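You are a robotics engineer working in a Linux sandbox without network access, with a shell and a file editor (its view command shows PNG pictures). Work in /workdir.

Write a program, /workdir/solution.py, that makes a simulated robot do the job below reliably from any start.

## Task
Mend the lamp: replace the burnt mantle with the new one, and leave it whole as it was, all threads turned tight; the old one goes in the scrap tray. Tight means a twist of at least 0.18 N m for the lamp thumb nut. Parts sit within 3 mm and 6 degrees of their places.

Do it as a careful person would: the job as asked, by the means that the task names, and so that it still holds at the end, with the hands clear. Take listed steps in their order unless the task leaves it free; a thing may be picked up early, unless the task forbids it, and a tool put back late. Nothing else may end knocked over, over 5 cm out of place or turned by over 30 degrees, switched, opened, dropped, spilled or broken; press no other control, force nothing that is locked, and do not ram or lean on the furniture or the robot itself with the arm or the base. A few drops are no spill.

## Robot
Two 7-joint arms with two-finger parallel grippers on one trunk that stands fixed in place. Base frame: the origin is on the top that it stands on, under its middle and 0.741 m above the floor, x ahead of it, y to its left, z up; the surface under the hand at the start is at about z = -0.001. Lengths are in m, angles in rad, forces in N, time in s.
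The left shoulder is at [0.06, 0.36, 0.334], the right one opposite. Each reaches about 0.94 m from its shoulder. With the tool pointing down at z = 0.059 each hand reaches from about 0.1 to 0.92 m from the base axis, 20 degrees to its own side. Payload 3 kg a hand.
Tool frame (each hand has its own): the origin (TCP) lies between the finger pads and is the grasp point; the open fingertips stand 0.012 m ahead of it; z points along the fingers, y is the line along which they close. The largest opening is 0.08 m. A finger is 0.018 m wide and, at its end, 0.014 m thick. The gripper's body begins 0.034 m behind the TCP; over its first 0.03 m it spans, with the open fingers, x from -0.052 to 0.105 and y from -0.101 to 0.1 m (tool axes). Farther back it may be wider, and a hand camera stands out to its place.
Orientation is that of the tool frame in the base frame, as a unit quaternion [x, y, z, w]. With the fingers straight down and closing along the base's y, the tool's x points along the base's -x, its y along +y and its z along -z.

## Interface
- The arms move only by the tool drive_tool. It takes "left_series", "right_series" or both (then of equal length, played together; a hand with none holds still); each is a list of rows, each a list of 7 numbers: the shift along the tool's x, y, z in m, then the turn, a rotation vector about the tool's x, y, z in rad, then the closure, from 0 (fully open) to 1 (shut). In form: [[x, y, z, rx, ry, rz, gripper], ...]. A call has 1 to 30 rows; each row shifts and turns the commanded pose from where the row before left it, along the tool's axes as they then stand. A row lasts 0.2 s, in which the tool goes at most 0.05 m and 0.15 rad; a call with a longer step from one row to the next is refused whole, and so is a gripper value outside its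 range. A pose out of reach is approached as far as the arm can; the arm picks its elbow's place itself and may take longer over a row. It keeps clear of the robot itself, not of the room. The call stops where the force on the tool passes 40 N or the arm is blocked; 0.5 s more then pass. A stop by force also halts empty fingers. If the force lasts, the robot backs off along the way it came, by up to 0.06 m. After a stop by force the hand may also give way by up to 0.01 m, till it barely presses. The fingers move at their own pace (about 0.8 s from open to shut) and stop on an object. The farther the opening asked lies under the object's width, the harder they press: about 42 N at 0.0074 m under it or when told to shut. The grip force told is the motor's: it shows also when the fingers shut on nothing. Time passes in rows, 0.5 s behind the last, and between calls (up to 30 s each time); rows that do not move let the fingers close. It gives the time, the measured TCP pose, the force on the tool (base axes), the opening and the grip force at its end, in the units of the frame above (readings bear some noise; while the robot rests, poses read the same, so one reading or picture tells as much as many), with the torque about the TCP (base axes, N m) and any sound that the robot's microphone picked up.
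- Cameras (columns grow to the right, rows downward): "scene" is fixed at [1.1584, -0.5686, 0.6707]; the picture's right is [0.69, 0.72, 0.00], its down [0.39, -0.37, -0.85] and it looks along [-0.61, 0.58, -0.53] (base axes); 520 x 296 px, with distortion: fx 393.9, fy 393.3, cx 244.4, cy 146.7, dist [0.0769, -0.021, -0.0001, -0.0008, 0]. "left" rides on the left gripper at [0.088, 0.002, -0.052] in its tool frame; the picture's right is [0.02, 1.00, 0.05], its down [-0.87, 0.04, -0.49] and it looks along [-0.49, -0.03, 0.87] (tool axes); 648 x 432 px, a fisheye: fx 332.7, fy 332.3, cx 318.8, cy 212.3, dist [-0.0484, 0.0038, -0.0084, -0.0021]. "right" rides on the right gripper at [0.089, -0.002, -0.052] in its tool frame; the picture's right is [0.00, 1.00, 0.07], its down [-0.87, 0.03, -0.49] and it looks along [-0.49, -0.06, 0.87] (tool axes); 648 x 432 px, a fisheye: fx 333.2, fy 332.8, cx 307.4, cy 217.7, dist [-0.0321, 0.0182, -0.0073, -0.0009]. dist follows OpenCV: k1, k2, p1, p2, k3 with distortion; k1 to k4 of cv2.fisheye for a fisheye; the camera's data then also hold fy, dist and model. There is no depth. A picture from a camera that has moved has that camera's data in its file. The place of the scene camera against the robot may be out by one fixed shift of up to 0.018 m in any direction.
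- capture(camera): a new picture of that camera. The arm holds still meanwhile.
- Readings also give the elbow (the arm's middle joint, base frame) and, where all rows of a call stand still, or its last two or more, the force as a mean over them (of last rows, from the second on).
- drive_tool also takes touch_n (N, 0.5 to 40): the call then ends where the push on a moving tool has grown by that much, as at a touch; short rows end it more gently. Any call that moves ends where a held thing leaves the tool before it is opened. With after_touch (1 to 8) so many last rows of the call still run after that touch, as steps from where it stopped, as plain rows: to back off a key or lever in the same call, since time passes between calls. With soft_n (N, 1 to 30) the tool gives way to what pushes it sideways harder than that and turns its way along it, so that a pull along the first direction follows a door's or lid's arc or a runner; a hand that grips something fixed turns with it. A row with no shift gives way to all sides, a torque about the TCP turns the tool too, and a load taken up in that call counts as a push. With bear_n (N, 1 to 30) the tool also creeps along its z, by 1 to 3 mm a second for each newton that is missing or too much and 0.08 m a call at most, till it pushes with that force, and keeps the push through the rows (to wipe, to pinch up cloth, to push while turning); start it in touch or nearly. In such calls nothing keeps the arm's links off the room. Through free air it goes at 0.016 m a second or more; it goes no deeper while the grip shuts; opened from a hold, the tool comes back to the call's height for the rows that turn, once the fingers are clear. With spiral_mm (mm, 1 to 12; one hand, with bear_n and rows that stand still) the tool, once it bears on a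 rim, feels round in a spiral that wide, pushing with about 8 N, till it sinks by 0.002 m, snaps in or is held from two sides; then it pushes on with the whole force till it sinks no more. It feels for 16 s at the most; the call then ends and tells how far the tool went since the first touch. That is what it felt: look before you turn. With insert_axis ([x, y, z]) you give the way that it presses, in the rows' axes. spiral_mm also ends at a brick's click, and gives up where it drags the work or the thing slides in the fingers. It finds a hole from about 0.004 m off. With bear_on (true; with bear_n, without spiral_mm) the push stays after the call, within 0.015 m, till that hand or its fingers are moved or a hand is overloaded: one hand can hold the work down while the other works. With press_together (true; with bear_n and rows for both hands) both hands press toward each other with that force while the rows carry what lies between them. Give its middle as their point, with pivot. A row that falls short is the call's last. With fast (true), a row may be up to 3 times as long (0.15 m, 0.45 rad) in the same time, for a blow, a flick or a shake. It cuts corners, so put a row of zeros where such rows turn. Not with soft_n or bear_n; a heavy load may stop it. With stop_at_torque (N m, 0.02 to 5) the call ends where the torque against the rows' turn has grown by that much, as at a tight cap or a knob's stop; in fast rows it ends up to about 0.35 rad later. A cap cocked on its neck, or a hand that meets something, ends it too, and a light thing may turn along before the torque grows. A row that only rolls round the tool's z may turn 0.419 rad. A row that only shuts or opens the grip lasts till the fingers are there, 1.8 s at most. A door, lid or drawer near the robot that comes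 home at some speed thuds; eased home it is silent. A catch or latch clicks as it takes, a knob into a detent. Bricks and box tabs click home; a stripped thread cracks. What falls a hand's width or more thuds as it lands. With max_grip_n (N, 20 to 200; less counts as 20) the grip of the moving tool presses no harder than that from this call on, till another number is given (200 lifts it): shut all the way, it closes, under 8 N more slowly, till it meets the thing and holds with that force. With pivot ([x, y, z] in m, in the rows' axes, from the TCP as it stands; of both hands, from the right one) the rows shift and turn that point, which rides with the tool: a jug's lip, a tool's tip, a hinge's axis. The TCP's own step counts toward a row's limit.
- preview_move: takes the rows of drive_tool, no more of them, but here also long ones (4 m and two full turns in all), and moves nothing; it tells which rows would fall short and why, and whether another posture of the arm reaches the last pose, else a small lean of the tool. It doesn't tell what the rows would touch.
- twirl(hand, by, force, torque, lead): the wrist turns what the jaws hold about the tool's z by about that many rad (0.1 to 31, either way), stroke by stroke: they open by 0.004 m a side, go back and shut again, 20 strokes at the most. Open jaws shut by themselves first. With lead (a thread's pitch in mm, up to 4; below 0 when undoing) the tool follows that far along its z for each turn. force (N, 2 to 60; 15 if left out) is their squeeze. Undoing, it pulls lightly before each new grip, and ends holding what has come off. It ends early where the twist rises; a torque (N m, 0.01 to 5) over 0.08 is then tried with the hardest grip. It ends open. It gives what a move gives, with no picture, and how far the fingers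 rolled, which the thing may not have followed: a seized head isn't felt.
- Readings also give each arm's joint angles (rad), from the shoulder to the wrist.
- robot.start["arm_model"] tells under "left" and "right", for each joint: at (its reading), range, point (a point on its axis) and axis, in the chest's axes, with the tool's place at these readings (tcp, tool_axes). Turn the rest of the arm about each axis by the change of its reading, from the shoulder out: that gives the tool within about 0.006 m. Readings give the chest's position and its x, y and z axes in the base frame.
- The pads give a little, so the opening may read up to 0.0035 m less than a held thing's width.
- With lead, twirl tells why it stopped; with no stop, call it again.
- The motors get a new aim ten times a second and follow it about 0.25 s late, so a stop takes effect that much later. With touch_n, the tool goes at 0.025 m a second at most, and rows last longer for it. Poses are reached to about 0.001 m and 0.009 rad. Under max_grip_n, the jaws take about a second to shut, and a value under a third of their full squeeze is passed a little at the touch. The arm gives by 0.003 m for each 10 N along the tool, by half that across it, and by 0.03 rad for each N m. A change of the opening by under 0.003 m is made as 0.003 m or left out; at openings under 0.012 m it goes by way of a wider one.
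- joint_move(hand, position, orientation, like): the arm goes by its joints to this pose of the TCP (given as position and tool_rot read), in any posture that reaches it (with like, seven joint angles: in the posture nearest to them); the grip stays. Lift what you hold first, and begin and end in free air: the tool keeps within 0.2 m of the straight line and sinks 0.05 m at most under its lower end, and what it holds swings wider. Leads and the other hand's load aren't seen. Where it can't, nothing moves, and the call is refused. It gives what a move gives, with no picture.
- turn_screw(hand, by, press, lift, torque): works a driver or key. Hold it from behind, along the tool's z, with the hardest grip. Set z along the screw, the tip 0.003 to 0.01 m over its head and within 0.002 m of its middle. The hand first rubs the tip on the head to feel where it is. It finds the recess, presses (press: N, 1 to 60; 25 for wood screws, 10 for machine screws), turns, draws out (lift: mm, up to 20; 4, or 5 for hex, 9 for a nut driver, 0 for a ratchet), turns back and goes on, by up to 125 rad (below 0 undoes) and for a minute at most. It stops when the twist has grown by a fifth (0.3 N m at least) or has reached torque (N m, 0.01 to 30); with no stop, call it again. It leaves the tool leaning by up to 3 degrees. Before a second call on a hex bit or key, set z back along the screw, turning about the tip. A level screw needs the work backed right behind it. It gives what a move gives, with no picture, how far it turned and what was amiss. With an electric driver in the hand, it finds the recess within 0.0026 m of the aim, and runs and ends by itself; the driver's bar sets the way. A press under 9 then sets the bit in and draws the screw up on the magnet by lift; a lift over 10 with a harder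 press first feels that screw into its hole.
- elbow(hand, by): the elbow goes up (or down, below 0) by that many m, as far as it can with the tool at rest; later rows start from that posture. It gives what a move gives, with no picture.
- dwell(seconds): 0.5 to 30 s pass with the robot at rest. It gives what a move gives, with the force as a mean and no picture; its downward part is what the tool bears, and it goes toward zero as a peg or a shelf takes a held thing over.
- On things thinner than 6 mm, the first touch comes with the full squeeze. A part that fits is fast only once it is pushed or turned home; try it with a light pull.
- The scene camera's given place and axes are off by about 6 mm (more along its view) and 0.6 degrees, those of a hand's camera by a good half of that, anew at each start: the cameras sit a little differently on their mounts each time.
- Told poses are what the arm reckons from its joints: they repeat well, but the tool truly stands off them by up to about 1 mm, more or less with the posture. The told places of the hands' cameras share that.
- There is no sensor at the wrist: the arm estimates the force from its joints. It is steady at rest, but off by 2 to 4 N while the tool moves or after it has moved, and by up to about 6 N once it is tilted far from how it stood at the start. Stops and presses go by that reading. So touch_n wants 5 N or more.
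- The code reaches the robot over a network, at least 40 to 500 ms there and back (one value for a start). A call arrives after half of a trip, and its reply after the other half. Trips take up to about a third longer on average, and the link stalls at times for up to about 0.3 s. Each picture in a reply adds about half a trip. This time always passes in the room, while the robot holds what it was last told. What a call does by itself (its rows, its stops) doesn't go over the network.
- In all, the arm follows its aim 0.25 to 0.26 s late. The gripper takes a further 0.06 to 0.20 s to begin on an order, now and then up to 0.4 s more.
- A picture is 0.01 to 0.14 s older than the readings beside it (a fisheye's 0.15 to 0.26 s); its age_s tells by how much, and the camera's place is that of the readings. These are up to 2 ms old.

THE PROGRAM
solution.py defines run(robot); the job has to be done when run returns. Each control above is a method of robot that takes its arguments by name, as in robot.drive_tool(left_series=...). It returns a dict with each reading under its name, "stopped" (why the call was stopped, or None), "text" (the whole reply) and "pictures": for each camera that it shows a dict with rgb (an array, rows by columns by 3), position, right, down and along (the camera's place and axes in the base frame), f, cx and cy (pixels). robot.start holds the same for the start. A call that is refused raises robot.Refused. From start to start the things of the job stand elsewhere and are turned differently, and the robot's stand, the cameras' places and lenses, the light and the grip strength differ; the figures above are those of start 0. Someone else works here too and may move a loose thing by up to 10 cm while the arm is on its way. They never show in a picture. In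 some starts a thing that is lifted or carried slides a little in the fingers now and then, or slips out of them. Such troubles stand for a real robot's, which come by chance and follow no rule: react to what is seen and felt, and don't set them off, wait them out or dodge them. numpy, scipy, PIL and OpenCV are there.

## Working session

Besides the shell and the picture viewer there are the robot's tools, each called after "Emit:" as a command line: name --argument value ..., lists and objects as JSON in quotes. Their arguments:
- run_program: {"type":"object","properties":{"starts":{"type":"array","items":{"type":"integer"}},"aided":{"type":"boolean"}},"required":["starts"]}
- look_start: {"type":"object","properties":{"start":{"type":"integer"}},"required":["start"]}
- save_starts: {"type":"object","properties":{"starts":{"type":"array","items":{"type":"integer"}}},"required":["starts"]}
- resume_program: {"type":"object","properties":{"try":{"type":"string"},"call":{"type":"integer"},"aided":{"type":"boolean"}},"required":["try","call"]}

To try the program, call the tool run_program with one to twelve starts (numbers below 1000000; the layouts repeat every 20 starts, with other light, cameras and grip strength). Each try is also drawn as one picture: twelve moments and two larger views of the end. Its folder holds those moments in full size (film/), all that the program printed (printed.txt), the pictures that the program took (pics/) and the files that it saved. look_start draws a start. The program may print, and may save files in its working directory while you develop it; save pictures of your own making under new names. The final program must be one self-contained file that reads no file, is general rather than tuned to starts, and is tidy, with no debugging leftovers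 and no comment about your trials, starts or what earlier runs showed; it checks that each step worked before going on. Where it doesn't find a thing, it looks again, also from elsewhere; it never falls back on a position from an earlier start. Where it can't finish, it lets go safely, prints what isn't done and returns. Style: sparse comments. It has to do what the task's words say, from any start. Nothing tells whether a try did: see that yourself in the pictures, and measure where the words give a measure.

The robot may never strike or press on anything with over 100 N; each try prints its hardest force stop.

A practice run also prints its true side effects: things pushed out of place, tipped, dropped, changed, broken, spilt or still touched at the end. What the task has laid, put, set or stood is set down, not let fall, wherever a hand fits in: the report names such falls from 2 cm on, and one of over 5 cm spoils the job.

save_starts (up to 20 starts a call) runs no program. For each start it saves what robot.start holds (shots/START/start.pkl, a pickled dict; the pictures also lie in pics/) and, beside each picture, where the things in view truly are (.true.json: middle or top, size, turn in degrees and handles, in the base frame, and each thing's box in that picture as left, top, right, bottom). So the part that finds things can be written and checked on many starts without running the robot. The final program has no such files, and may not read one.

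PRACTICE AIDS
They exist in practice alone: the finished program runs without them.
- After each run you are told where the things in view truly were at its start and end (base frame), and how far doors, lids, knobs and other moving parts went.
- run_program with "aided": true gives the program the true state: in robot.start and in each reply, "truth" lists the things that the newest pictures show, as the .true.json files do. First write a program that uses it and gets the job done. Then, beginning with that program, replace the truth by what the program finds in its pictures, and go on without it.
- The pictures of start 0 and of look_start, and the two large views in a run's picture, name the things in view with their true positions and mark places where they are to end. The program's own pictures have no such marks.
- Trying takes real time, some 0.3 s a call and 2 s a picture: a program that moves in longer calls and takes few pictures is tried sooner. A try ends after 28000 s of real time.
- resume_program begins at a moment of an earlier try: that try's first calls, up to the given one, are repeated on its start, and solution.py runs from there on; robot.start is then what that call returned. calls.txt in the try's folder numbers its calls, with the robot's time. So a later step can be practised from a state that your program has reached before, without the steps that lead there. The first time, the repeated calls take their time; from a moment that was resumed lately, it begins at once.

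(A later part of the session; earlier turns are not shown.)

```bash
cd /workdir/dev; cat p4*.py p5*.py
```

```text
# ---------------------------------------------------------------- pictures

# Tints that edges are told by are directions in (lightness, blueness).
ANY, PALE, DARK, BLUE, BRASS = (0, 0), (1, 0), (-1, 0), (0, 1), (0, -1)
RED, PAPER = "red", "paper"


class View:
    """A picture with its camera."""

    def __init__(self, picture, arm=None):
        self.rgb = np.float32(picture["rgb"])
        self.hand, self.tool, self.opening = (arm.hand, arm.pose, arm.width) if arm else (None,) * 3
        self.focal = np.array([picture["f"], picture.get("fy", picture["f"])])
        self.centre = np.array([picture["cx"], picture["cy"]]) - 0.5
        self.fisheye = picture.get("model") == "fisheye"
        self.bend = [*list(picture.get("dist", []))[:4 if self.fisheye else 2][::-1], 1]
        axes = np.array([picture["right"], picture["down"], picture["along"]]).T
        self.told = np.array(picture["position"]), spin(spin_of(axes))
        self.p, self.R = self.told
        self.load = []

    def correct(self, mount):
        """Apply a shift and a turn of the camera on its bracket."""
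        self.p = self.told[0] + self.tool.R @ mount[:3]
        self.R = self.told[1] @ spin(mount[3:])

    def project(self, points):
        local = (points - self.p) @ self.R
        off = norm(local[..., :2]) + 1e-12
        angle = np.arctan2(off, local[..., 2])
        spread = angle.clip(max=1.3) if self.fisheye else np.tan(angle.clip(max=0.9))
        return local[..., :2] * (spread * np.polyval(self.bend, spread ** 2) / off)[..., None] * self.focal \
            + self.centre

    def rays(self, pixels):
        flat = (np.asarray(pixels) - self.centre) / self.focal
        spreads = np.linspace(0, 1.3, 200)
        spread = np.interp(norm(flat), spreads * np.polyval(self.bend, spreads ** 2), spreads)
        angle = np.asarray(spread if self.fisheye else np.arctan(spread))[..., None]
        return np.concatenate([unit(flat) * np.sin(angle), np.cos(angle)], -1) @ self.R.T

    def shows(self, points):
        """Whether points fall in the picture and are not behind the fingers."""
        pixels = self.project(points)
        inside = ((pixels > 2) & (pixels < np.array(self.rgb.shape[1::-1]) - 3)).all(-1)
        if self.tool is None:
            return inside
        inside &= norm(pixels - self.centre) < 0.51 * self.rgb.shape[1]
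        eye, ray = (self.p - self.tool.p) @ self.tool.R, (points - self.p) @ self.tool.R + 1e-12
        for side in (-1, 1):
            for box in (((-0.011, -0.001, -0.02), (0.011, 0.017, 0.014)),
                        ((-0.012, 0.0, -0.06), (0.012, 0.034, -0.01)),
                        ((-0.03, -0.05, -0.06), (0.03, 0.1, -0.033))):
                corners = (np.array(box) + [0, self.opening / 2, 0]) * [1, side, 1]
                a, b = (corners[0] - eye) / ray, (corners[1] - eye) / ray
                enter, leave = np.minimum(a, b).max(-1), np.maximum(a, b).min(-1)
                inside &= (enter > leave) | (enter > 1) | (leave < 0)
        return inside

    def sample(self, image, pixels):
        flat = np.float32(pixels).reshape(-1, 2)
        padded = np.pad(flat, ((0, 1024 - len(flat) % 1024), (0, 0))).reshape(-1, 1024, 2)
        values = cv2.remap(image, padded, None, cv2.INTER_LINEAR, borderMode=cv2.BORDER_REPLICATE)
        return values.reshape(-1, *image.shape[2:])[:len(flat)].reshape(pixels.shape[:-1] + image.shape[2:])

    def at(self, image, points):
        return self.sample(image, self.project(points))

    @cached_property
    def colours(self):
        """How blue, red, pale and so on each pixel is; unknown behind the fingers."""
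        pixels = np.moveaxis(np.indices(self.rgb.shape[:2])[::-1, ::2, ::2], 0, -1)
        shown = cv2.resize(np.uint8(self.shows(self.p + self.rays(pixels))), self.rgb.shape[1::-1])
        r, g, b = np.where(shown, np.moveaxis(np.log(blur(self.rgb, 0.8) + 8), -1, 0), np.nan)
        return {BLUE: (b - r).clip(0.15, 0.55) / 0.25, RED: (r - g).clip(0.35, 0.7) / 0.25, BRASS: (g - b) / 0.35,
                PAPER: (b - np.nanpercentile(b, 55)).clip(0.1, 0.6) / 0.4, PALE: (2 * b - r) / 0.6, DARK: -r / 0.6}

    def pixel_size(self, point):
        return norm(point - self.p) / self.focal[0]

    @cached_property
    def slopes(self):
        """Relative gradients of lightness and of blue against yellow."""
        light, blue = blur(self.rgb.mean(-1), 0.9), blur(self.rgb[..., 2] - self.rgb[..., 0], 1.3) / 2
        level = blur(light, 10) + 15
        return np.dstack([np.gradient(image, axis=axis) / level for image in (light, blue) for axis in (1, 0)])

    def edges(self, pixels, normals, tints):
        """Strength and likeness of edges across which the tint falls off along the normal."""
        slopes = self.sample(self.slopes, pixels)
        across = slopes[..., 0::2] * normals[..., :1] + slopes[..., 1::2] * normals[..., 1:]
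        power, total = (across ** 2).sum(-1), (slopes ** 2).sum(-1)
        power *= (across * tints).sum(-1) <= 0
        return np.sqrt(power), (2 * power - total).clip(0) / (total + 0.015 ** 2)


def blur(image, sigma):
    return cv2.GaussianBlur(np.float32(image), (0, 0), sigma)


def grid(*axes):
    return np.stack(np.meshgrid(*axes), -1).reshape(-1, len(axes))


def ring_pairs(height, inside, outside, count=12):
    out = heading(np.arange(count) * 2 * np.pi / count)
    return np.stack([inside * out, outside * out]) + height * UP


def frame_pairs(half, bands, count):
    along = (np.arange(count) + 0.5) / count * 2 - 1
    border = np.vstack([grid(along, (-1, 1), [0]), grid((-1, 1), along, [0])])
    return np.stack([np.vstack([border * half + side * band * np.trunc(border) for band in bands])
                     for side in (-1, 1)])


def locate(views, colour, pairs, guesses, steps, count=1, sees=lambda view, trials: True):
    """The best (x, y, z, yaw, size) for a figure whose first points show more of a colour than its second."""

    def contrast(trials):
        if len(trials) > 2000:
            return np.concatenate([contrast(half) for half in np.array_split(trials, 2)])
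        turns = spin(trials[:, 3:4] * UP).transpose(0, 2, 1)
        points = trials[:, None, :3] + pairs[:, None] @ (trials[:, 4, None, None] * turns)
        return sum(np.nan_to_num(np.tanh(np.subtract(*view.at(view.colours[colour], points)))).mean(1)
                   * sees(view, trials) for view in views)

    scores, found = contrast(guesses), []
    moves = grid(*[(-step, 0, step) if step else [0] for step in steps])
    for _ in range(count):
        best = guesses[np.argmax(scores)]
        scores[norm((guesses - best)[:, :2]) < 0.025] = -1
        for pace in (0.6, 0.6, 0.4, 0.4, 0.2, 0.2, 0.1, 0.1, 0.05, 0.05):
            best = best + pace * moves[np.argmax(contrast(best + pace * moves))]
        found.append((contrast(best[None])[0], best))
    return sorted(found, key=lambda candidate: -candidate[0])


class Table:
    """The table top: where two pictures from different places agree when laid on its plane."""

    CELL, CORNER = 0.003, np.array([-0.1, -0.7])

    def __init__(self, pairs, level):
        cells = np.moveaxis(np.indices((400, 467)), 0, -1) * self.CELL + self.CORNER
        points = np.dstack([cells, np.full(cells.shape[:2], level)])
        found = np.zeros(cells.shape[:2], bool)
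        for pair in pairs:
            flat = [np.log(view.at(blur(view.rgb, 0.7), points).sum(-1) + 10) for view in pair]
            a, b = (np.tanh((blur(image, 1) - blur(image, 3)) / 0.02) for image in flat)
            agree = blur(a * b, 7) > 0.55 * (blur(a * a + b * b, 7) / 2 + 0.01)
            found |= agree & pair[0].shows(points) & pair[1].shows(points)
        self.depth = ndimage.distance_transform_edt(np.pad(ndimage.binary_fill_holes(found)[1:-1, 1:-1], 1))

    def inside(self, points):
        """How far the points lie inside the edge."""
        cells = (points[..., :2] - self.CORNER) / self.CELL
        return self.CELL * ndimage.map_coordinates(self.depth, np.moveaxis(cells, -1, 0), order=0) - 0.02

# ---------------------------------------------------------------- fitting round things

# A form is a profile of (height, radius) corners with its tint, and its sharp rims as
# (height, radius, tint inside), all in mm.
Form = namedtuple("Form", "profile tint rims")
SOCK = [(0, 10.3), (7, 10.3), (12, 12), (20, 12.5), (29, 12), (34, 10.3), (41, 10.3)]
TANK = Form([(0, 54), (30, 53), (45, 45), (56, 20), (72, 15), (73, 33.5), (78, 33.5)], None,
            [(86.2, 33.65, PALE), (85.1, 30.4, DARK)])
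ROD = Form([(93, 3.4), (183.2, 3.4)], BRASS, [(183.2, 3.4, BRASS)])
FORMS = {
    NUT: Form([(0, 8), (3.9, 8), (3.9, 13), (14, 13)], BRASS,
              [(14, 13, ANY), (14, 3.85, DARK), (3.9, 13, BRASS), (0, 8, ANY), (0, 3.85, DARK)]),
    HOOD: Form([(1.7, 40), (15.8, 18.55), (31.75, 18.55)], BLUE,
               [(1.7, 40.05, BLUE), (31.75, 18.55, ANY), (31.75, 4.2, DARK)]),
    GLOBE: Form([(0, 0), (68.8, 0)], None,
                [(68.5, 27.55, PALE), (67.7, 25.3, DARK), (2.2, 27.55, PALE), (1.4, 25.35, DARK)]),
    FRESH: Form(SOCK, PALE, [(41, 10.3, PALE), (39.9, 4.25, DARK), (0, 10.3, PALE)]),
    BURNT: Form(SOCK, DARK, [(41, 10.3, ANY), (39.9, 4.25, DARK), (0, 10.3, DARK)]),
}


class Solid:
    """A form somewhere in the room."""

    def __init__(self, form, place, scale):
        self.form, self.foot = form, place.foot
        self.axes = 0.001 * scale * spin(between(UP, place.axis))

    def world(self, points):
        return self.foot + points @ self.axes.T

    def local(self, points):
        return (points - self.foot) @ np.linalg.inv(self.axes).T

    def hides(self, eye, points):
        heights, radii = np.array(self.form.profile, float).T
        start = self.local(points)
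        ray = unit(self.local(eye) - start)
        size = np.hypot(radii.max(), heights[-1] / 2)
        nearest = ((heights[-1] / 2 * UP - start) * ray).sum(-1, keepdims=True)
        along = start[:, None] + (nearest + np.arange(-size, size, 1.5)).clip(1.5)[..., None] * ray[:, None]
        return (norm(along[..., :2]) < np.interp(along[..., 2] + 0.2, heights, radii, 0, 0) - 0.3).any(1)

    def contour(self, eye):
        """Points of the rims and of the silhouette, with their tangents and tints."""
        found = []
        for height, radius, tint in self.form.rims:
            out = heading(np.linspace(0, 2 * np.pi, int(24 + 1.5 * radius), endpoint=False))
            found += [(radius * o + height * UP, (-o[1], o[0], 0), tint) for o in out]
        eye = self.local(eye)
        for (h0, r0), (h1, r1) in zip(self.form.profile, self.form.profile[1:]) if self.form.tint else ():
            slope = (r1 - r0) / (h1 - h0 + 1e-9)
            facing = (r0 + slope * (eye[2] - h0)) / norm(eye[:2])
            for side in (-1, 1) if abs(facing) < 0.7 else ():
                out = heading(np.arctan2(eye[1], eye[0]) + side * np.arccos(facing))
                found += [((r0 + slope * (h - h0)) * out + h * UP, slope * out + UP, self.form.tint)
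                          for h in np.arange(h0 + 0.75, h1, 1.5)]
        return [np.array(column, float) for column in zip(*found)]

    def depth(self):
        """How far it reaches under the middle of its foot."""
        lowest = self.axes[2]
        return max(r * norm(lowest[:2]) - h * lowest[2] for h, r in [(0, 0), *self.form.profile])


class Outline:
    """The part of a solid's contour that a view shows."""

    def __init__(self, view, solid, hiders=()):
        points, tangents, tints = solid.contour(view.p)
        seen = view.shows(solid.world(points))
        for hider in {solid, *hiders, *view.load}:
            seen &= ~hider.hides(view.p, solid.world(points))
        self.view, self.points, self.tints = view, points[seen], tints[seen]
        self.pixels = self.project(solid)
        normals = unit(view.project(solid.world(self.points + 0.1 * tangents[seen])) - self.pixels) @ [[0, 1], [-1, 0]]
        outward = self.pixels - view.project(solid.world(self.points * UP))
        self.normals = normals * np.sign((normals * outward).sum(-1, keepdims=True))
        self.weights = None

    def project(self, solid, shifts=0.0):
        return self.view.project(solid.world(self.points) + shifts)

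    def likeness(self, solid, shifts=0.0):
        return self.view.edges(self.project(solid, shifts), self.normals, self.tints)[1]

    def snap(self, reach):
        """Move each point to the clearest edge within reach."""
        steps = np.arange(-reach - 1, reach + 1.01, 0.25)
        strength, likeness = self.view.edges(self.pixels + steps[:, None, None] * self.normals, self.normals, self.tints)
        strength = ndimage.gaussian_filter1d(strength, 2, axis=0, mode="nearest")
        peaks = (strength[4:-4] > strength[3:-5]) & (strength[4:-4] >= strength[5:-3])
        merit = peaks * (likeness * np.sqrt(strength) * np.exp(-0.5 * (steps[:, None] / reach) ** 2))[4:-4]
        best = 4 + merit.argmax(0)
        self.pixels = self.pixels + steps[best, None] * self.normals
        self.weights = likeness[best, np.arange(len(best))] * merit.any(0)
        return self

    def misfit(self, solid):
        return ((self.project(solid) - self.pixels) * self.normals).sum(-1)


def adjust(misfit, weights, x, spread, tolerances):
    """Robust least squares for parameters that are expected within their spread of zero."""
    for tolerance in tolerances:
        r = misfit(x)
        J = np.array([(misfit(x + 1e-3 * step) - r) / 1e-3 for step in np.diag(spread)])
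        w = weights / (1 + (r / tolerance) ** 2)
        x = x - spread * np.linalg.solve((J * w) @ J.T + np.eye(len(x)), J @ (w * r) + x / spread)
    return x


Fit = namedtuple("Fit", "x score scores outlines")


def fit(view, model, spread, x, hiders=()):
    """Fit the solids `model(x)` to a view's edges."""

    def misfit(trial):
        moved = model(trial)
        return np.concatenate([outline.misfit(moved[i]) for i, outline in outlines])

    for reach in (4, 2, 1.5):
        solids = model(x)
        outlines = [(i, Outline(view, solid, [*solids, *hiders]).snap(reach)) for i, solid in enumerate(solids)]
        weights = np.concatenate([outline.weights for _, outline in outlines])
        x = adjust(misfit, weights, x, np.array(spread), (0.6 * reach, 0.4 * reach))
    solids = model(x)
    matched = np.array([outline.weights @ np.exp(-outline.misfit(solids[i]) ** 2) for i, outline in outlines])
    counts = np.array([len(outline.weights) for _, outline in outlines])
    return Fit(x, matched.sum() / (counts.sum() + 10), matched / (counts + 10), outlines)


def sweep(view, solids, directions, reach, hiders=()):
    """The shift along the directions at which the solids best match a view's edges."""
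    step = 1.5 * view.pixel_size(solids[-1].foot)
    shifts = grid(*[np.arange(-reach, reach, step)] * len(directions)) @ directions
    score = sum(Outline(view, solid, [*solids, *hiders]).likeness(solid, shifts[:, None]).sum(-1)
                for solid in solids)
    return shifts[np.argmax(score)]
```

```bash
cd /workdir/dev; cat p6*.py; cat x_log.py x_rec.py x_quiet.py restore.py mk_resume.py ed.py brief.py
```

```text
# ---------------------------------------------------------------- finding things

Sight = namedtuple("Sight", "score place")


def lamp_solids(foot, scale, fitted):
    return [Solid(form, Place(foot), scale) for form in (TANK, ROD)] + [
        Solid(FORMS[part], Place(foot + scale * part.seat * UP + off), scale) for part, off in fitted.items()]


def spots(middle, reach, step, yaws=(0,), size=1):
    around = np.arange(-reach, reach + step / 2, step)
    return grid(middle[0] + around, middle[1] + around, [middle[2]], yaws, [size])


class Eyes:
    """Keeps the bench up to date from pictures."""

    MIDDLE = np.array([0.5, 0.0, -0.004])
    LEVEL = np.eye(3)[:2]
    TANK_PAIRS = ring_pairs(0.04, 0.044, 0.066)
    # For each part its colour, how finely to look for it, and its figures standing and lying.
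    FIGURES = {NUT: (BRASS, 0.006, [ring_pairs(0.01, 0.008, 0.021, 8)]),
               HOOD: (BLUE, 0.012, [ring_pairs(0.012, 0.022, 0.052)]),
               GLOBE: (PALE, 0.002, [np.hstack([ring_pairs(0.068, 0.0265, r, 8) for r in (0.021, 0.032)])]),
               BURNT: (DARK, 0.005, [ring_pairs(0.02, 0.006, 0.028, 8)]),
               FRESH: (PALE, 0.005, [ring_pairs(0.04, 0.0075, 0.018, 8), ring_pairs(0.015, 0.007, 0.028, 8)])}

    def __init__(self, robot, bench):
        self.robot, self.bench = robot, bench
        self.mounts = {"left": np.zeros(6), "right": np.zeros(6)}
        self.sightings = []
        self.calibration = np.zeros(23)

    def capture(self, arm=None):
        time.sleep(0.3)
        camera = arm.hand if arm else "scene"
        view = View(self.robot.capture(camera=camera)["pictures"][camera], arm)
        if arm:
            view.correct(self.mounts[camera])
        return view

    def solid(self, part, place):
        return Solid(FORMS[part], place, self.bench.scale)

    def lamp_solids(self):
        return lamp_solids(self.bench.lamp, self.bench.scale, self.bench.fitted)

    # -- first sight

    def survey(self, scene, views):
        """Find everything in views of both hands by turns; gives the name of what is missing."""
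        self.spot_lamp([scene, *views])
        if sum(self.sight_lamp(view, 0.02, (-0.05, 0, 0.05)) for view in views) < 2:
            return "lamp"
        self.calibrate()
        for view in views:
            view.correct(self.mounts[view.hand])
        self.bench.table = Table(zip(views[2:], views[4:]), self.bench.lamp[2])
        if not self.spot_leaflet([scene, *views]):
            return "leaflet"
        if not self.tray(views):
            return "scrap tray"
        return None if self.part(views, FRESH) else FRESH.name

    def spot_lamp(self, views):
        pairs = np.hstack([self.TANK_PAIRS, ring_pairs(0.147, 0.031, 0.05)])
        guesses = spots(self.MIDDLE, 0.5, 0.015, size=1.07)
        _, found = locate(views, BLUE, pairs, guesses, (0.015, 0.015, 0, 0, 0.05), 3)[0]
        self.bench.lamp, self.bench.scale = found[:3], found[4] + 0.02
        self.calibration[:4] = *(found[:3] - self.MIDDLE), self.bench.scale - 1.07
        self.sightings = []

    def sight_lamp(self, view, reach=0.007, growths=(0,)):
        """Keep the outlines of the untouched lamp for the calibration."""
        bench = self.bench

        def model(x):
            return lamp_solids(bench.lamp + x[:3], bench.scale + x[3],
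                               {**bench.fitted, NUT: bench.fitted[NUT] + x[4] * UP})

        fits = []
        for grown in growths:
            x = np.array([0, 0, -0.15 * grown, grown, 0])
            x[:3] += sweep(view, model(x), view.R.T[:2], reach)
            fits.append(fit(view, model, (0.01, 0.01, 0.01, 0.03, 0.002), x))
        best = max(fits, key=lambda found: found.score)
        note("   sight %.2f" % best.score, 1e3 * best.x)  # DEV
        if best.score > 0.3:
            self.sightings += best.outlines
        return best.score > 0.3

    def calibrate(self):
        """Fit the lamp's place and size together with how the cameras sit on the hands."""
        bench = self.bench

        def misfit(x):
            bench.lamp, bench.scale = self.MIDDLE + x[:3], 1.07 + x[3]
            bench.fitted = {**dict(zip((BURNT, GLOBE, HOOD), x[4:10].reshape(3, 2) @ self.LEVEL)), NUT: x[10] * UP}
            self.mounts = {"left": x[11:17], "right": x[17:]}
            for view in {outline.view for _, outline in self.sightings}:
                view.correct(self.mounts[view.hand])
            solids = self.lamp_solids()
            return np.concatenate([outline.misfit(solids[i]) for i, outline in self.sightings])

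        spread = np.array([1, 1, 0.006, 0.08] + [0.0005] * 6 + [0.0015] + ([0.003] * 3 + [0.004] * 3) * 2)
        weights = 0.15 * np.concatenate([outline.weights for _, outline in self.sightings])
        self.calibration = adjust(misfit, weights, self.calibration, spread, (50, 10, 3, 1, 0.6, 0.6))
        misfit(self.calibration)

    def spot_leaflet(self, views):
        lean = spin([np.pi / 3, 0, 0])

        def board(bands, count):
            return (frame_pairs(np.array([0.5, 0.365, 0]), bands, count) + [0, 0.365, 0]) @ lean.T

        def faces(view, trials):
            return (unit(view.p - trials[:, :3]) * (spin(trials[:, 3:4] * UP) @ lean[:, 2])).sum(1) > 0.15

        guesses = spots(self.bench.on_table(self.MIDDLE), 0.55, 0.04, np.arange(24) * np.pi / 12, 0.425)
        guesses = guesses[((guesses[:, :3] - self.bench.lamp) * heading(guesses[:, 3] + np.pi / 2)).sum(1) > 0]
        _, rough = locate(views, PAPER, board((0.015, 0.05, 0.12), 5), guesses,
                          (0.04, 0.04, 0, 0.26, 0), 4, faces)[0]
        guesses = rough + grid(*[np.arange(-n, n + 1) for n in (4, 4, 0, 2, 3)]) * [0.008, 0.008, 0, 0.04, 0.01]
        score, found = locate(views, PAPER, board((0.005, 0.012, 0.025), 20), guesses,
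                              (0.012, 0.012, 0, 0.06, 0.012), 1, faces)[0]
        note("   leaflet %.2f" % score, found)  # DEV
        self.bench.leaflet = leaflet_blocks(found[:3], *found[3:])
        return score > 0.8

    # -- later looks

    def tray(self, views):
        bench = self.bench
        middle, reach = (bench.tray.middle, 0.16) if bench.tray else (self.MIDDLE, 0.52)
        guesses = spots(bench.on_table(middle), reach, 0.02, np.arange(4) * np.pi / 4)
        score, found = locate(views, RED, frame_pairs(TRAY, (0.004, 0.01, 0.02), 4) + 1.6 * TRAY[2] * UP,
                              guesses, (0.02, 0.02, 0, 0.6, 0), 3)[0]
        note("   tray %.2f" % score, found)  # DEV
        if score > 0.2 * len(views):
            bench.tray = Block(found[:3] + TRAY[2] * UP, spin(found[3] * UP), TRAY)
        return score > 0.2 * len(views)

    def lamp_turn(self, views):
        """The direction of the red knob on the tank."""
        guesses = spots(self.bench.lamp, 0, 1, np.arange(0, 2 * np.pi, 0.1), self.bench.scale)
        return locate(views, RED, ring_pairs(0.062, 0.005, 0.013) + [0.037, 0, 0], guesses, (0, 0, 0, 0.1, 0))[0][1][3]

    def fit_lamp(self, view, foot):
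        """Measure where the lamp stands, near `foot`, and how its topmost part sits."""
        bench = self.bench
        top = [None, *bench.fitted][-1]

        def model(x):
            fitted = {part: x[2:] if part is top else off for part, off in bench.fitted.items()}
            return lamp_solids(foot + x[:2] @ self.LEVEL, bench.scale, fitted)

        x = np.append([0, 0], bench.fitted.get(top, 0 * UP))
        x[:2] = sweep(view, model(x), self.LEVEL, 0.009)[:2]
        if top:
            *below, topmost = model(x)
            x[2:] += sweep(view, [topmost], UP[None], 0.012, below)
        play = 0.00003 if top is NUT else 0.0004
        found = fit(view, model, (0.005, 0.005, play, play, 0.005), x)
        note("   lamp %.2f" % found.score, found.scores, 1e3 * found.x)  # DEV
        if found.score < 0.3:
            return None
        bench.lamp = foot + found.x[:2] @ self.LEVEL
        if top and found.scores[-1] > 0.3:
            bench.fitted[top] = found.x[2:]
        return found

    def lamp(self, view):
        found = self.fit_lamp(view, self.bench.lamp)
        if not found:
            guesses = spots(self.bench.lamp, 0.15, 0.015, size=self.bench.scale)
            for _, spot in locate([view], BLUE, self.TANK_PAIRS, guesses, (0.015, 0.015, 0, 0, 0), 4):
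                found = found or self.fit_lamp(view, spot[:3])
        return found

    def on_lamp(self, view, part):
        """Find a part on the rod, at whatever height."""
        bench = self.bench
        for height in np.arange(0, bench.scale * (ROD_TOP - part.seat) + 0.01, 0.02):
            bench.fitted[part] = height * UP
            found = self.fit_lamp(view, bench.lamp)
            if found and found.scores[-1] > 0.3:
                return True
        del bench.fitted[part]
        return False

    def resting(self, part, point, tilt):
        """The ways in which a part rests on the table at a tilt, with its middle over a point."""
        tilt = np.radians(tilt)
        for turn in np.arange(12 if np.sin(tilt) > 0.1 else 1) * np.pi / 6:
            place = Place(0 * UP, np.cos(tilt) * UP + np.sin(tilt) * heading(turn))
            foot = self.bench.on_table(point - self.bench.middle(part, place))
            yield Place(foot + self.solid(part, place).depth() * UP, place.axis)

    def beside_lamp(self, view, trials):
        rays = unit(trials[:, :3] + 0.03 * UP - view.p)
        stack = self.bench.lamp + self.bench.scale * np.outer((0.08, 0.11, 0.14, 0.17), UP)
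        return norm(np.cross(rays[:, None], stack - view.p)).min(1) > 0.042

    def likely_places(self, views, part):
        bench = self.bench
        middle, reach, points = self.MIDDLE, 0.5, []
        if part in bench.loose:
            yield bench.loose[part]
            middle, reach = bench.middle(part, bench.loose[part]), 0.3
            points.append(middle)
        colour, step, figures = self.FIGURES[part]
        guesses = spots(bench.on_table(middle), reach, step, size=bench.scale)
        guesses = guesses[clearance(guesses[:, None, :3], 0, bench.obstacles("tray", *bench.loose)) > 0]
        for pairs in figures:
            found = locate(views, colour, pairs, guesses, (step, step, 0, 0, 0), 6, self.beside_lamp)
            points += [spot[:3] for _, spot in found]
        for tilt, point in itertools.product(part.tilts, points):
            yield from self.resting(part, point, tilt)

    def fit_loose(self, view, part, place):
        middle = self.bench.middle(part, place)

        def moved(x):
            turn = spin(x[3] * UP)
            return Place(middle + x[:3] + turn @ (place.foot - middle), turn @ place.axis)

        hiders = self.lamp_solids()
        x = np.append(sweep(view, [self.solid(part, place)], self.LEVEL, 0.012, hiders), 0)
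        found = fit(view, lambda x: [self.solid(part, moved(x))], (0.01, 0.01, 0.001, 0.2), x, hiders)
        return Sight(found.score, moved(found.x))

    def part(self, views, part):
        """Find a loose part where it was last, or else around there, standing or fallen."""
        best = Sight(0.45, None)
        for place in self.likely_places(views, part):
            sights = sorted((self.fit_loose(view, part, place) for view in views), key=lambda sight: sight.score)
            # Of several views two have to agree.
            best = max(best, sights[-2:][0], key=lambda sight: sight.score)
            if best.score > (0.62 if len(views) == 1 else 0.47):
                break
        note("   part", part.name, "%.2f" % best.score, *(best.place or ()))  # DEV
        if best.place:
            self.bench.loose[part] = best.place
        return best.place

    def scrapped(self, view):
        """Find the burnt mantle as a dark spot in the tray, however it lies."""
        bench = self.bench
        guesses = spots(bench.on_table(bench.tray.middle), 0.08, 0.005, size=bench.scale)
        guesses = guesses[bench.tray.distance(guesses[:, :3] + TRAY[2] * UP) < -0.01]
        score, found = locate([view], DARK, self.FIGURES[BURNT][2][0], guesses, (0.002, 0.002, 0, 0, 0))[0]
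        note("   scrapped %.2f" % score, found)  # DEV
        if score > 0.55:
            bench.loose[BURNT] = Place(found[:3])
        return score > 0.55

    def held(self, view, part, grip):
        """How a part now sits in the fingers; changes as small as the noise are averaged in."""

        def slid(x):
            turn = spin([x[3], x[4], 0])
            return Place(turn @ grip.foot + x[:3], turn @ grip.axis)

        def model(x):
            return [self.solid(part, slid(x).carried_by(view.tool))]

        best = Sight(0.3, grip)
        for tipped in (0, 0.1, -0.1, 0.2, -0.2):
            x = np.array([0, 0, 0, 0, tipped], float)
            x[:3] = sweep(view, model(x), view.tool.R.T[::2], 0.01) @ view.tool.R
            found = fit(view, model, (0.003, 0.0005, 0.003, 0.002, 0.03), x)
            note("   held", part.name, "%.2f" % found.score, 1e3 * found.x[:3], np.degrees(found.x[3:]))  # DEV
            share = 1 if norm(found.x[:3]) > 0.0015 or abs(found.x[4]) > 0.025 else 0.5
            best = max(best, Sight(found.score, slid(share * found.x)), key=lambda sight: sight.score)
            if best.score > 0.55:
                break
        view.load = [self.solid(part, best.place.carried_by(view.tool))]
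        return best.place

import pickle, copy, time
np.set_printoptions(precision=4, suppress=True, linewidth=200)
NOW = [0.0]
CALLS = [0]
LASTT = [{}]
def note(*a):
    print("%6.1f #%d" % (NOW[0], CALLS[0]), *a)
TRUE = {"thumb nut": "lamp thumb nut", "hood": "lamp hood", "globe": "lamp globe", "burnt mantle": "burnt mantle", "new mantle": "new mantle"}
def truth(r):
    t = r.get('truth') or []
    t = t['things'] if isinstance(t, dict) else t
    return {x['name']: x for x in t}
class Spy:
    def __init__(s, robot):
        s._r = robot; s.start = robot.start; s.Refused = robot.Refused
    def __getattr__(s, name):
        f = getattr(s._r, name)
        def call(**k):
            r = f(**k); CALLS[0] += 1
            NOW[0] = r.get('t', NOW[0]); LASTT[0] = truth(r)
            if name != 'capture':
                extra = [l[:170] for l in r['text'].split('\n') if l and not l.startswith(('left', 'right', 'chest', 't:')) and 'changed by as much' not in l]
                if extra: note('      !', name, ' | '.join(extra))
            return r
        return call
_run = run
def run(robot):
    _run(Spy(robot))
    note('end, cpu %.0f' % time.process_time())

LOG = []
_capture = Eyes.capture
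def capture(self, arm=None):
    import traceback
    v = _capture(self, arm); j = JOB[0]; b = self.bench
    tag = '/'.join(f.name for f in traceback.extract_stack() if hasattr(Job, f.name) and f.name not in ('look', 'search', 'transfer'))
    LOG.append(dict(n=CALLS[0], tag=tag, hand=arm.hand if arm else 'scene', t=NOW[0], T=LASTT[0], held=j.held and j.held.name, grip=j.grip and tuple(j.grip), state=state_of(j),
                    **(dict(p=arm.pose.p, R=arm.pose.R, yaw=arm.pose.yaw, width=arm.width, q=arm.joints) if arm else {})))
    pickle.dump(LOG, open('log.pkl', 'wb'))
    if b.table and not TAB: TAB.append(1); np.save('table.npy', np.float16(b.table.depth))
    return v
Eyes.capture = capture
JOB = []; TAB = []
def state_of(j):
    b = j.bench
    return copy.deepcopy(dict(scale=b.scale, lamp=b.lamp, tray=b.tray and tuple(b.tray), leaflet=b.leaflet and [tuple(x) for x in b.leaflet], fitted={p.name: o for p, o in b.fitted.items()},
                loose={p.name: tuple(o) for p, o in b.loose.items()}, mounts=j.eyes.mounts, home=j.home, facing=j.facing, hand=j.arm.hand, held=j.held and j.held.name, grip=j.grip and tuple(j.grip)))
_init = Job.__init__
def init(self, robot):
    _init(self, robot); JOB.append(self); pickle.dump(robot.start, open('start.pkl', 'wb'))
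Job.__init__ = init

_note=note; LINES=[]
def note(*a):
    LINES.append('%6.1f #%d '%(NOW[0],CALLS[0])+' '.join(map(str,a))); open('notes.txt','w').write('\n'.join(LINES)+'\n')

from data import *
PARTS={p.name:p for p in (NUT,HOOD,GLOBE,BURNT,FRESH)}
def job_at(d,n):
    S,L=run_data(d); e=[x for x in L if x['n']<=n and x['hand']!='scene'][-1]; st=e['state']
    j=Job(NS(start=S)); b=j.bench
    b.scale,b.lamp=st['scale'],st['lamp']; b.tray=Block(*st['tray']); b.leaflet=[Block(*x) for x in st['leaflet']]
    b.fitted={PARTS[k]:v for k,v in st['fitted'].items()}; b.loose={PARTS[k]:Place(*v) for k,v in st['loose'].items()}
    b.table=Table.__new__(Table); b.table.depth=np.float32(np.load('/workdir/runs/'+d+'/table.npy'))
    j.eyes.mounts=st['mounts']; j.home,j.facing=st['home'],st['facing']
    j.arm=j.arms[st['hand']=='right']; j.held=PARTS.get(st['held']); j.grip=st['grip'] and Place(*st['grip'])
    a=j.arm; a.pose=a.aim=Pose.of(e['p'],e['R'],e['yaw']); a.joints=e['q']; a.width=e['width']
    idle=j.arms[a is j.arms[0]]; pk=Pose([0.4,idle.kin.shoulder[1],0.62],-np.sign(idle.kin.shoulder[1])*np.pi/2); idle.joints=idle.kin.postures([pk])[0][0]
    v=view_of(e); v.correct(j.eyes.mounts[e['hand']])
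    return j,v,e
# usage: mk_resume.py run n body.py   (state of the last capture with index <= n; body defines pre(job, robot) -> first step index or None)
import sys,pickle,base64,zlib,numpy as np,os
d='/workdir/runs/'+sys.argv[1]; n=int(sys.argv[2])
L=pickle.load(open(d+'/log.pkl','rb')); S=pickle.load(open(d+'/start.pkl','rb'))
e=[x for x in L if x['n']<=n and x['hand']!='scene'][-1]
blob=base64.b64encode(zlib.compress(pickle.dumps((e['state'],{k:S[k] for k in ('arm_model','chest position','chest axes')},np.uint8(np.load(d+'/table.npy').clip(0,255)))))).decode()
open('/workdir/dev/x_res.py','w').write('''
import base64, zlib
ST, S0, TB = pickle.loads(zlib.decompress(base64.b64decode(%r)))
PARTS = {p.name: p for p in (NUT, HOOD, GLOBE, BURNT, FRESH)}
%s
_init2 = Job.__init__; _steps = Job.steps
def init2(j, robot):
    robot.start = {**S0, **robot.start}
    _init2(j, robot); b = j.bench; st = ST; j._robot = robot
    b.scale, b.lamp = st['scale'], st['lamp']; b.tray = Block(*st['tray']); b.leaflet = [Block(*x) for x in st['leaflet']]
    b.fitted = {PARTS[k]: v for k, v in st['fitted'].items()}; b.loose = {PARTS[k]: Place(*v) for k, v in st['loose'].items()}
    b.table = Table.__new__(Table); b.table.depth = np.float32(TB)
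    j.eyes.mounts = st['mounts']; j.home, j.facing = st['home'], st['facing']
    j.arm = j.arms[st['hand'] == 'right']; j.held = PARTS.get(st['held']); j.grip = st['grip'] and Place(*st['grip'])
    j.arm.closure = 1.0 if j.held else float(np.clip(1 - j.arm.width / OPENING, 0, 1))
    if j.held: j.arm.held_width = j.arm.width
def steps(j):
    k = pre(j, j._robot)
    if k is None: j.withdraw = lambda: None
    return [] if k is None else _steps(j)[k]
Job.__init__ = init2; Job.steps = steps
''' % (blob, open(sys.argv[3]).read()))
os.system('/workdir/dev/build.sh x_res.py'); print('state of', e['n'], e['tag'])
import re
def rep(f, old, new, n=1):
    s=open(f).read(); assert s.count(old)>=1, ('missing', old[:60]); assert n!=1 or s.count(old)==1, ('many',old[:60])
    open(f,'w').write(s.replace(old,new))
def fun(f, name, new):
    """replace def/class `name` (any indentation) by new text"""
    s=open(f).read()
    ms=list(re.finditer(r'^( *)(def|class) %s\b'%name,s,re.M)); assert len(ms)==1,(name,len(ms)); m=ms[0]
    ind=len(m.group(1)); e=re.search(r'\n+(?= {0,%d}[^ \n])'%ind,s[m.end():]); end=m.end()+e.start() if e else len(s.rstrip('\n'))
    if new is None: open(f,'w').write(s[:m.start()].rstrip('\n')+s[end:])
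    else: open(f,'w').write(s[:m.start()]+new.strip('\n')+s[end:])
import sys,re,glob
keys=sys.argv[2].split(',') if len(sys.argv)>2 else ['ASTRAY','SEARCH','AGAIN','!','carried']
for d in sorted(glob.glob('/workdir/runs/%s*'%sys.argv[1])):
    print('==',d.split('/')[-1], open(d+'/printed.txt').read()[-600:].strip())
    try: L=open(d+'/notes.txt').read().split('\n')
    except: continue
    for l in L:
        if any(k in l for k in keys) and 'torque grew' not in l: print(re.sub(' +',' ',l)[:190])
```

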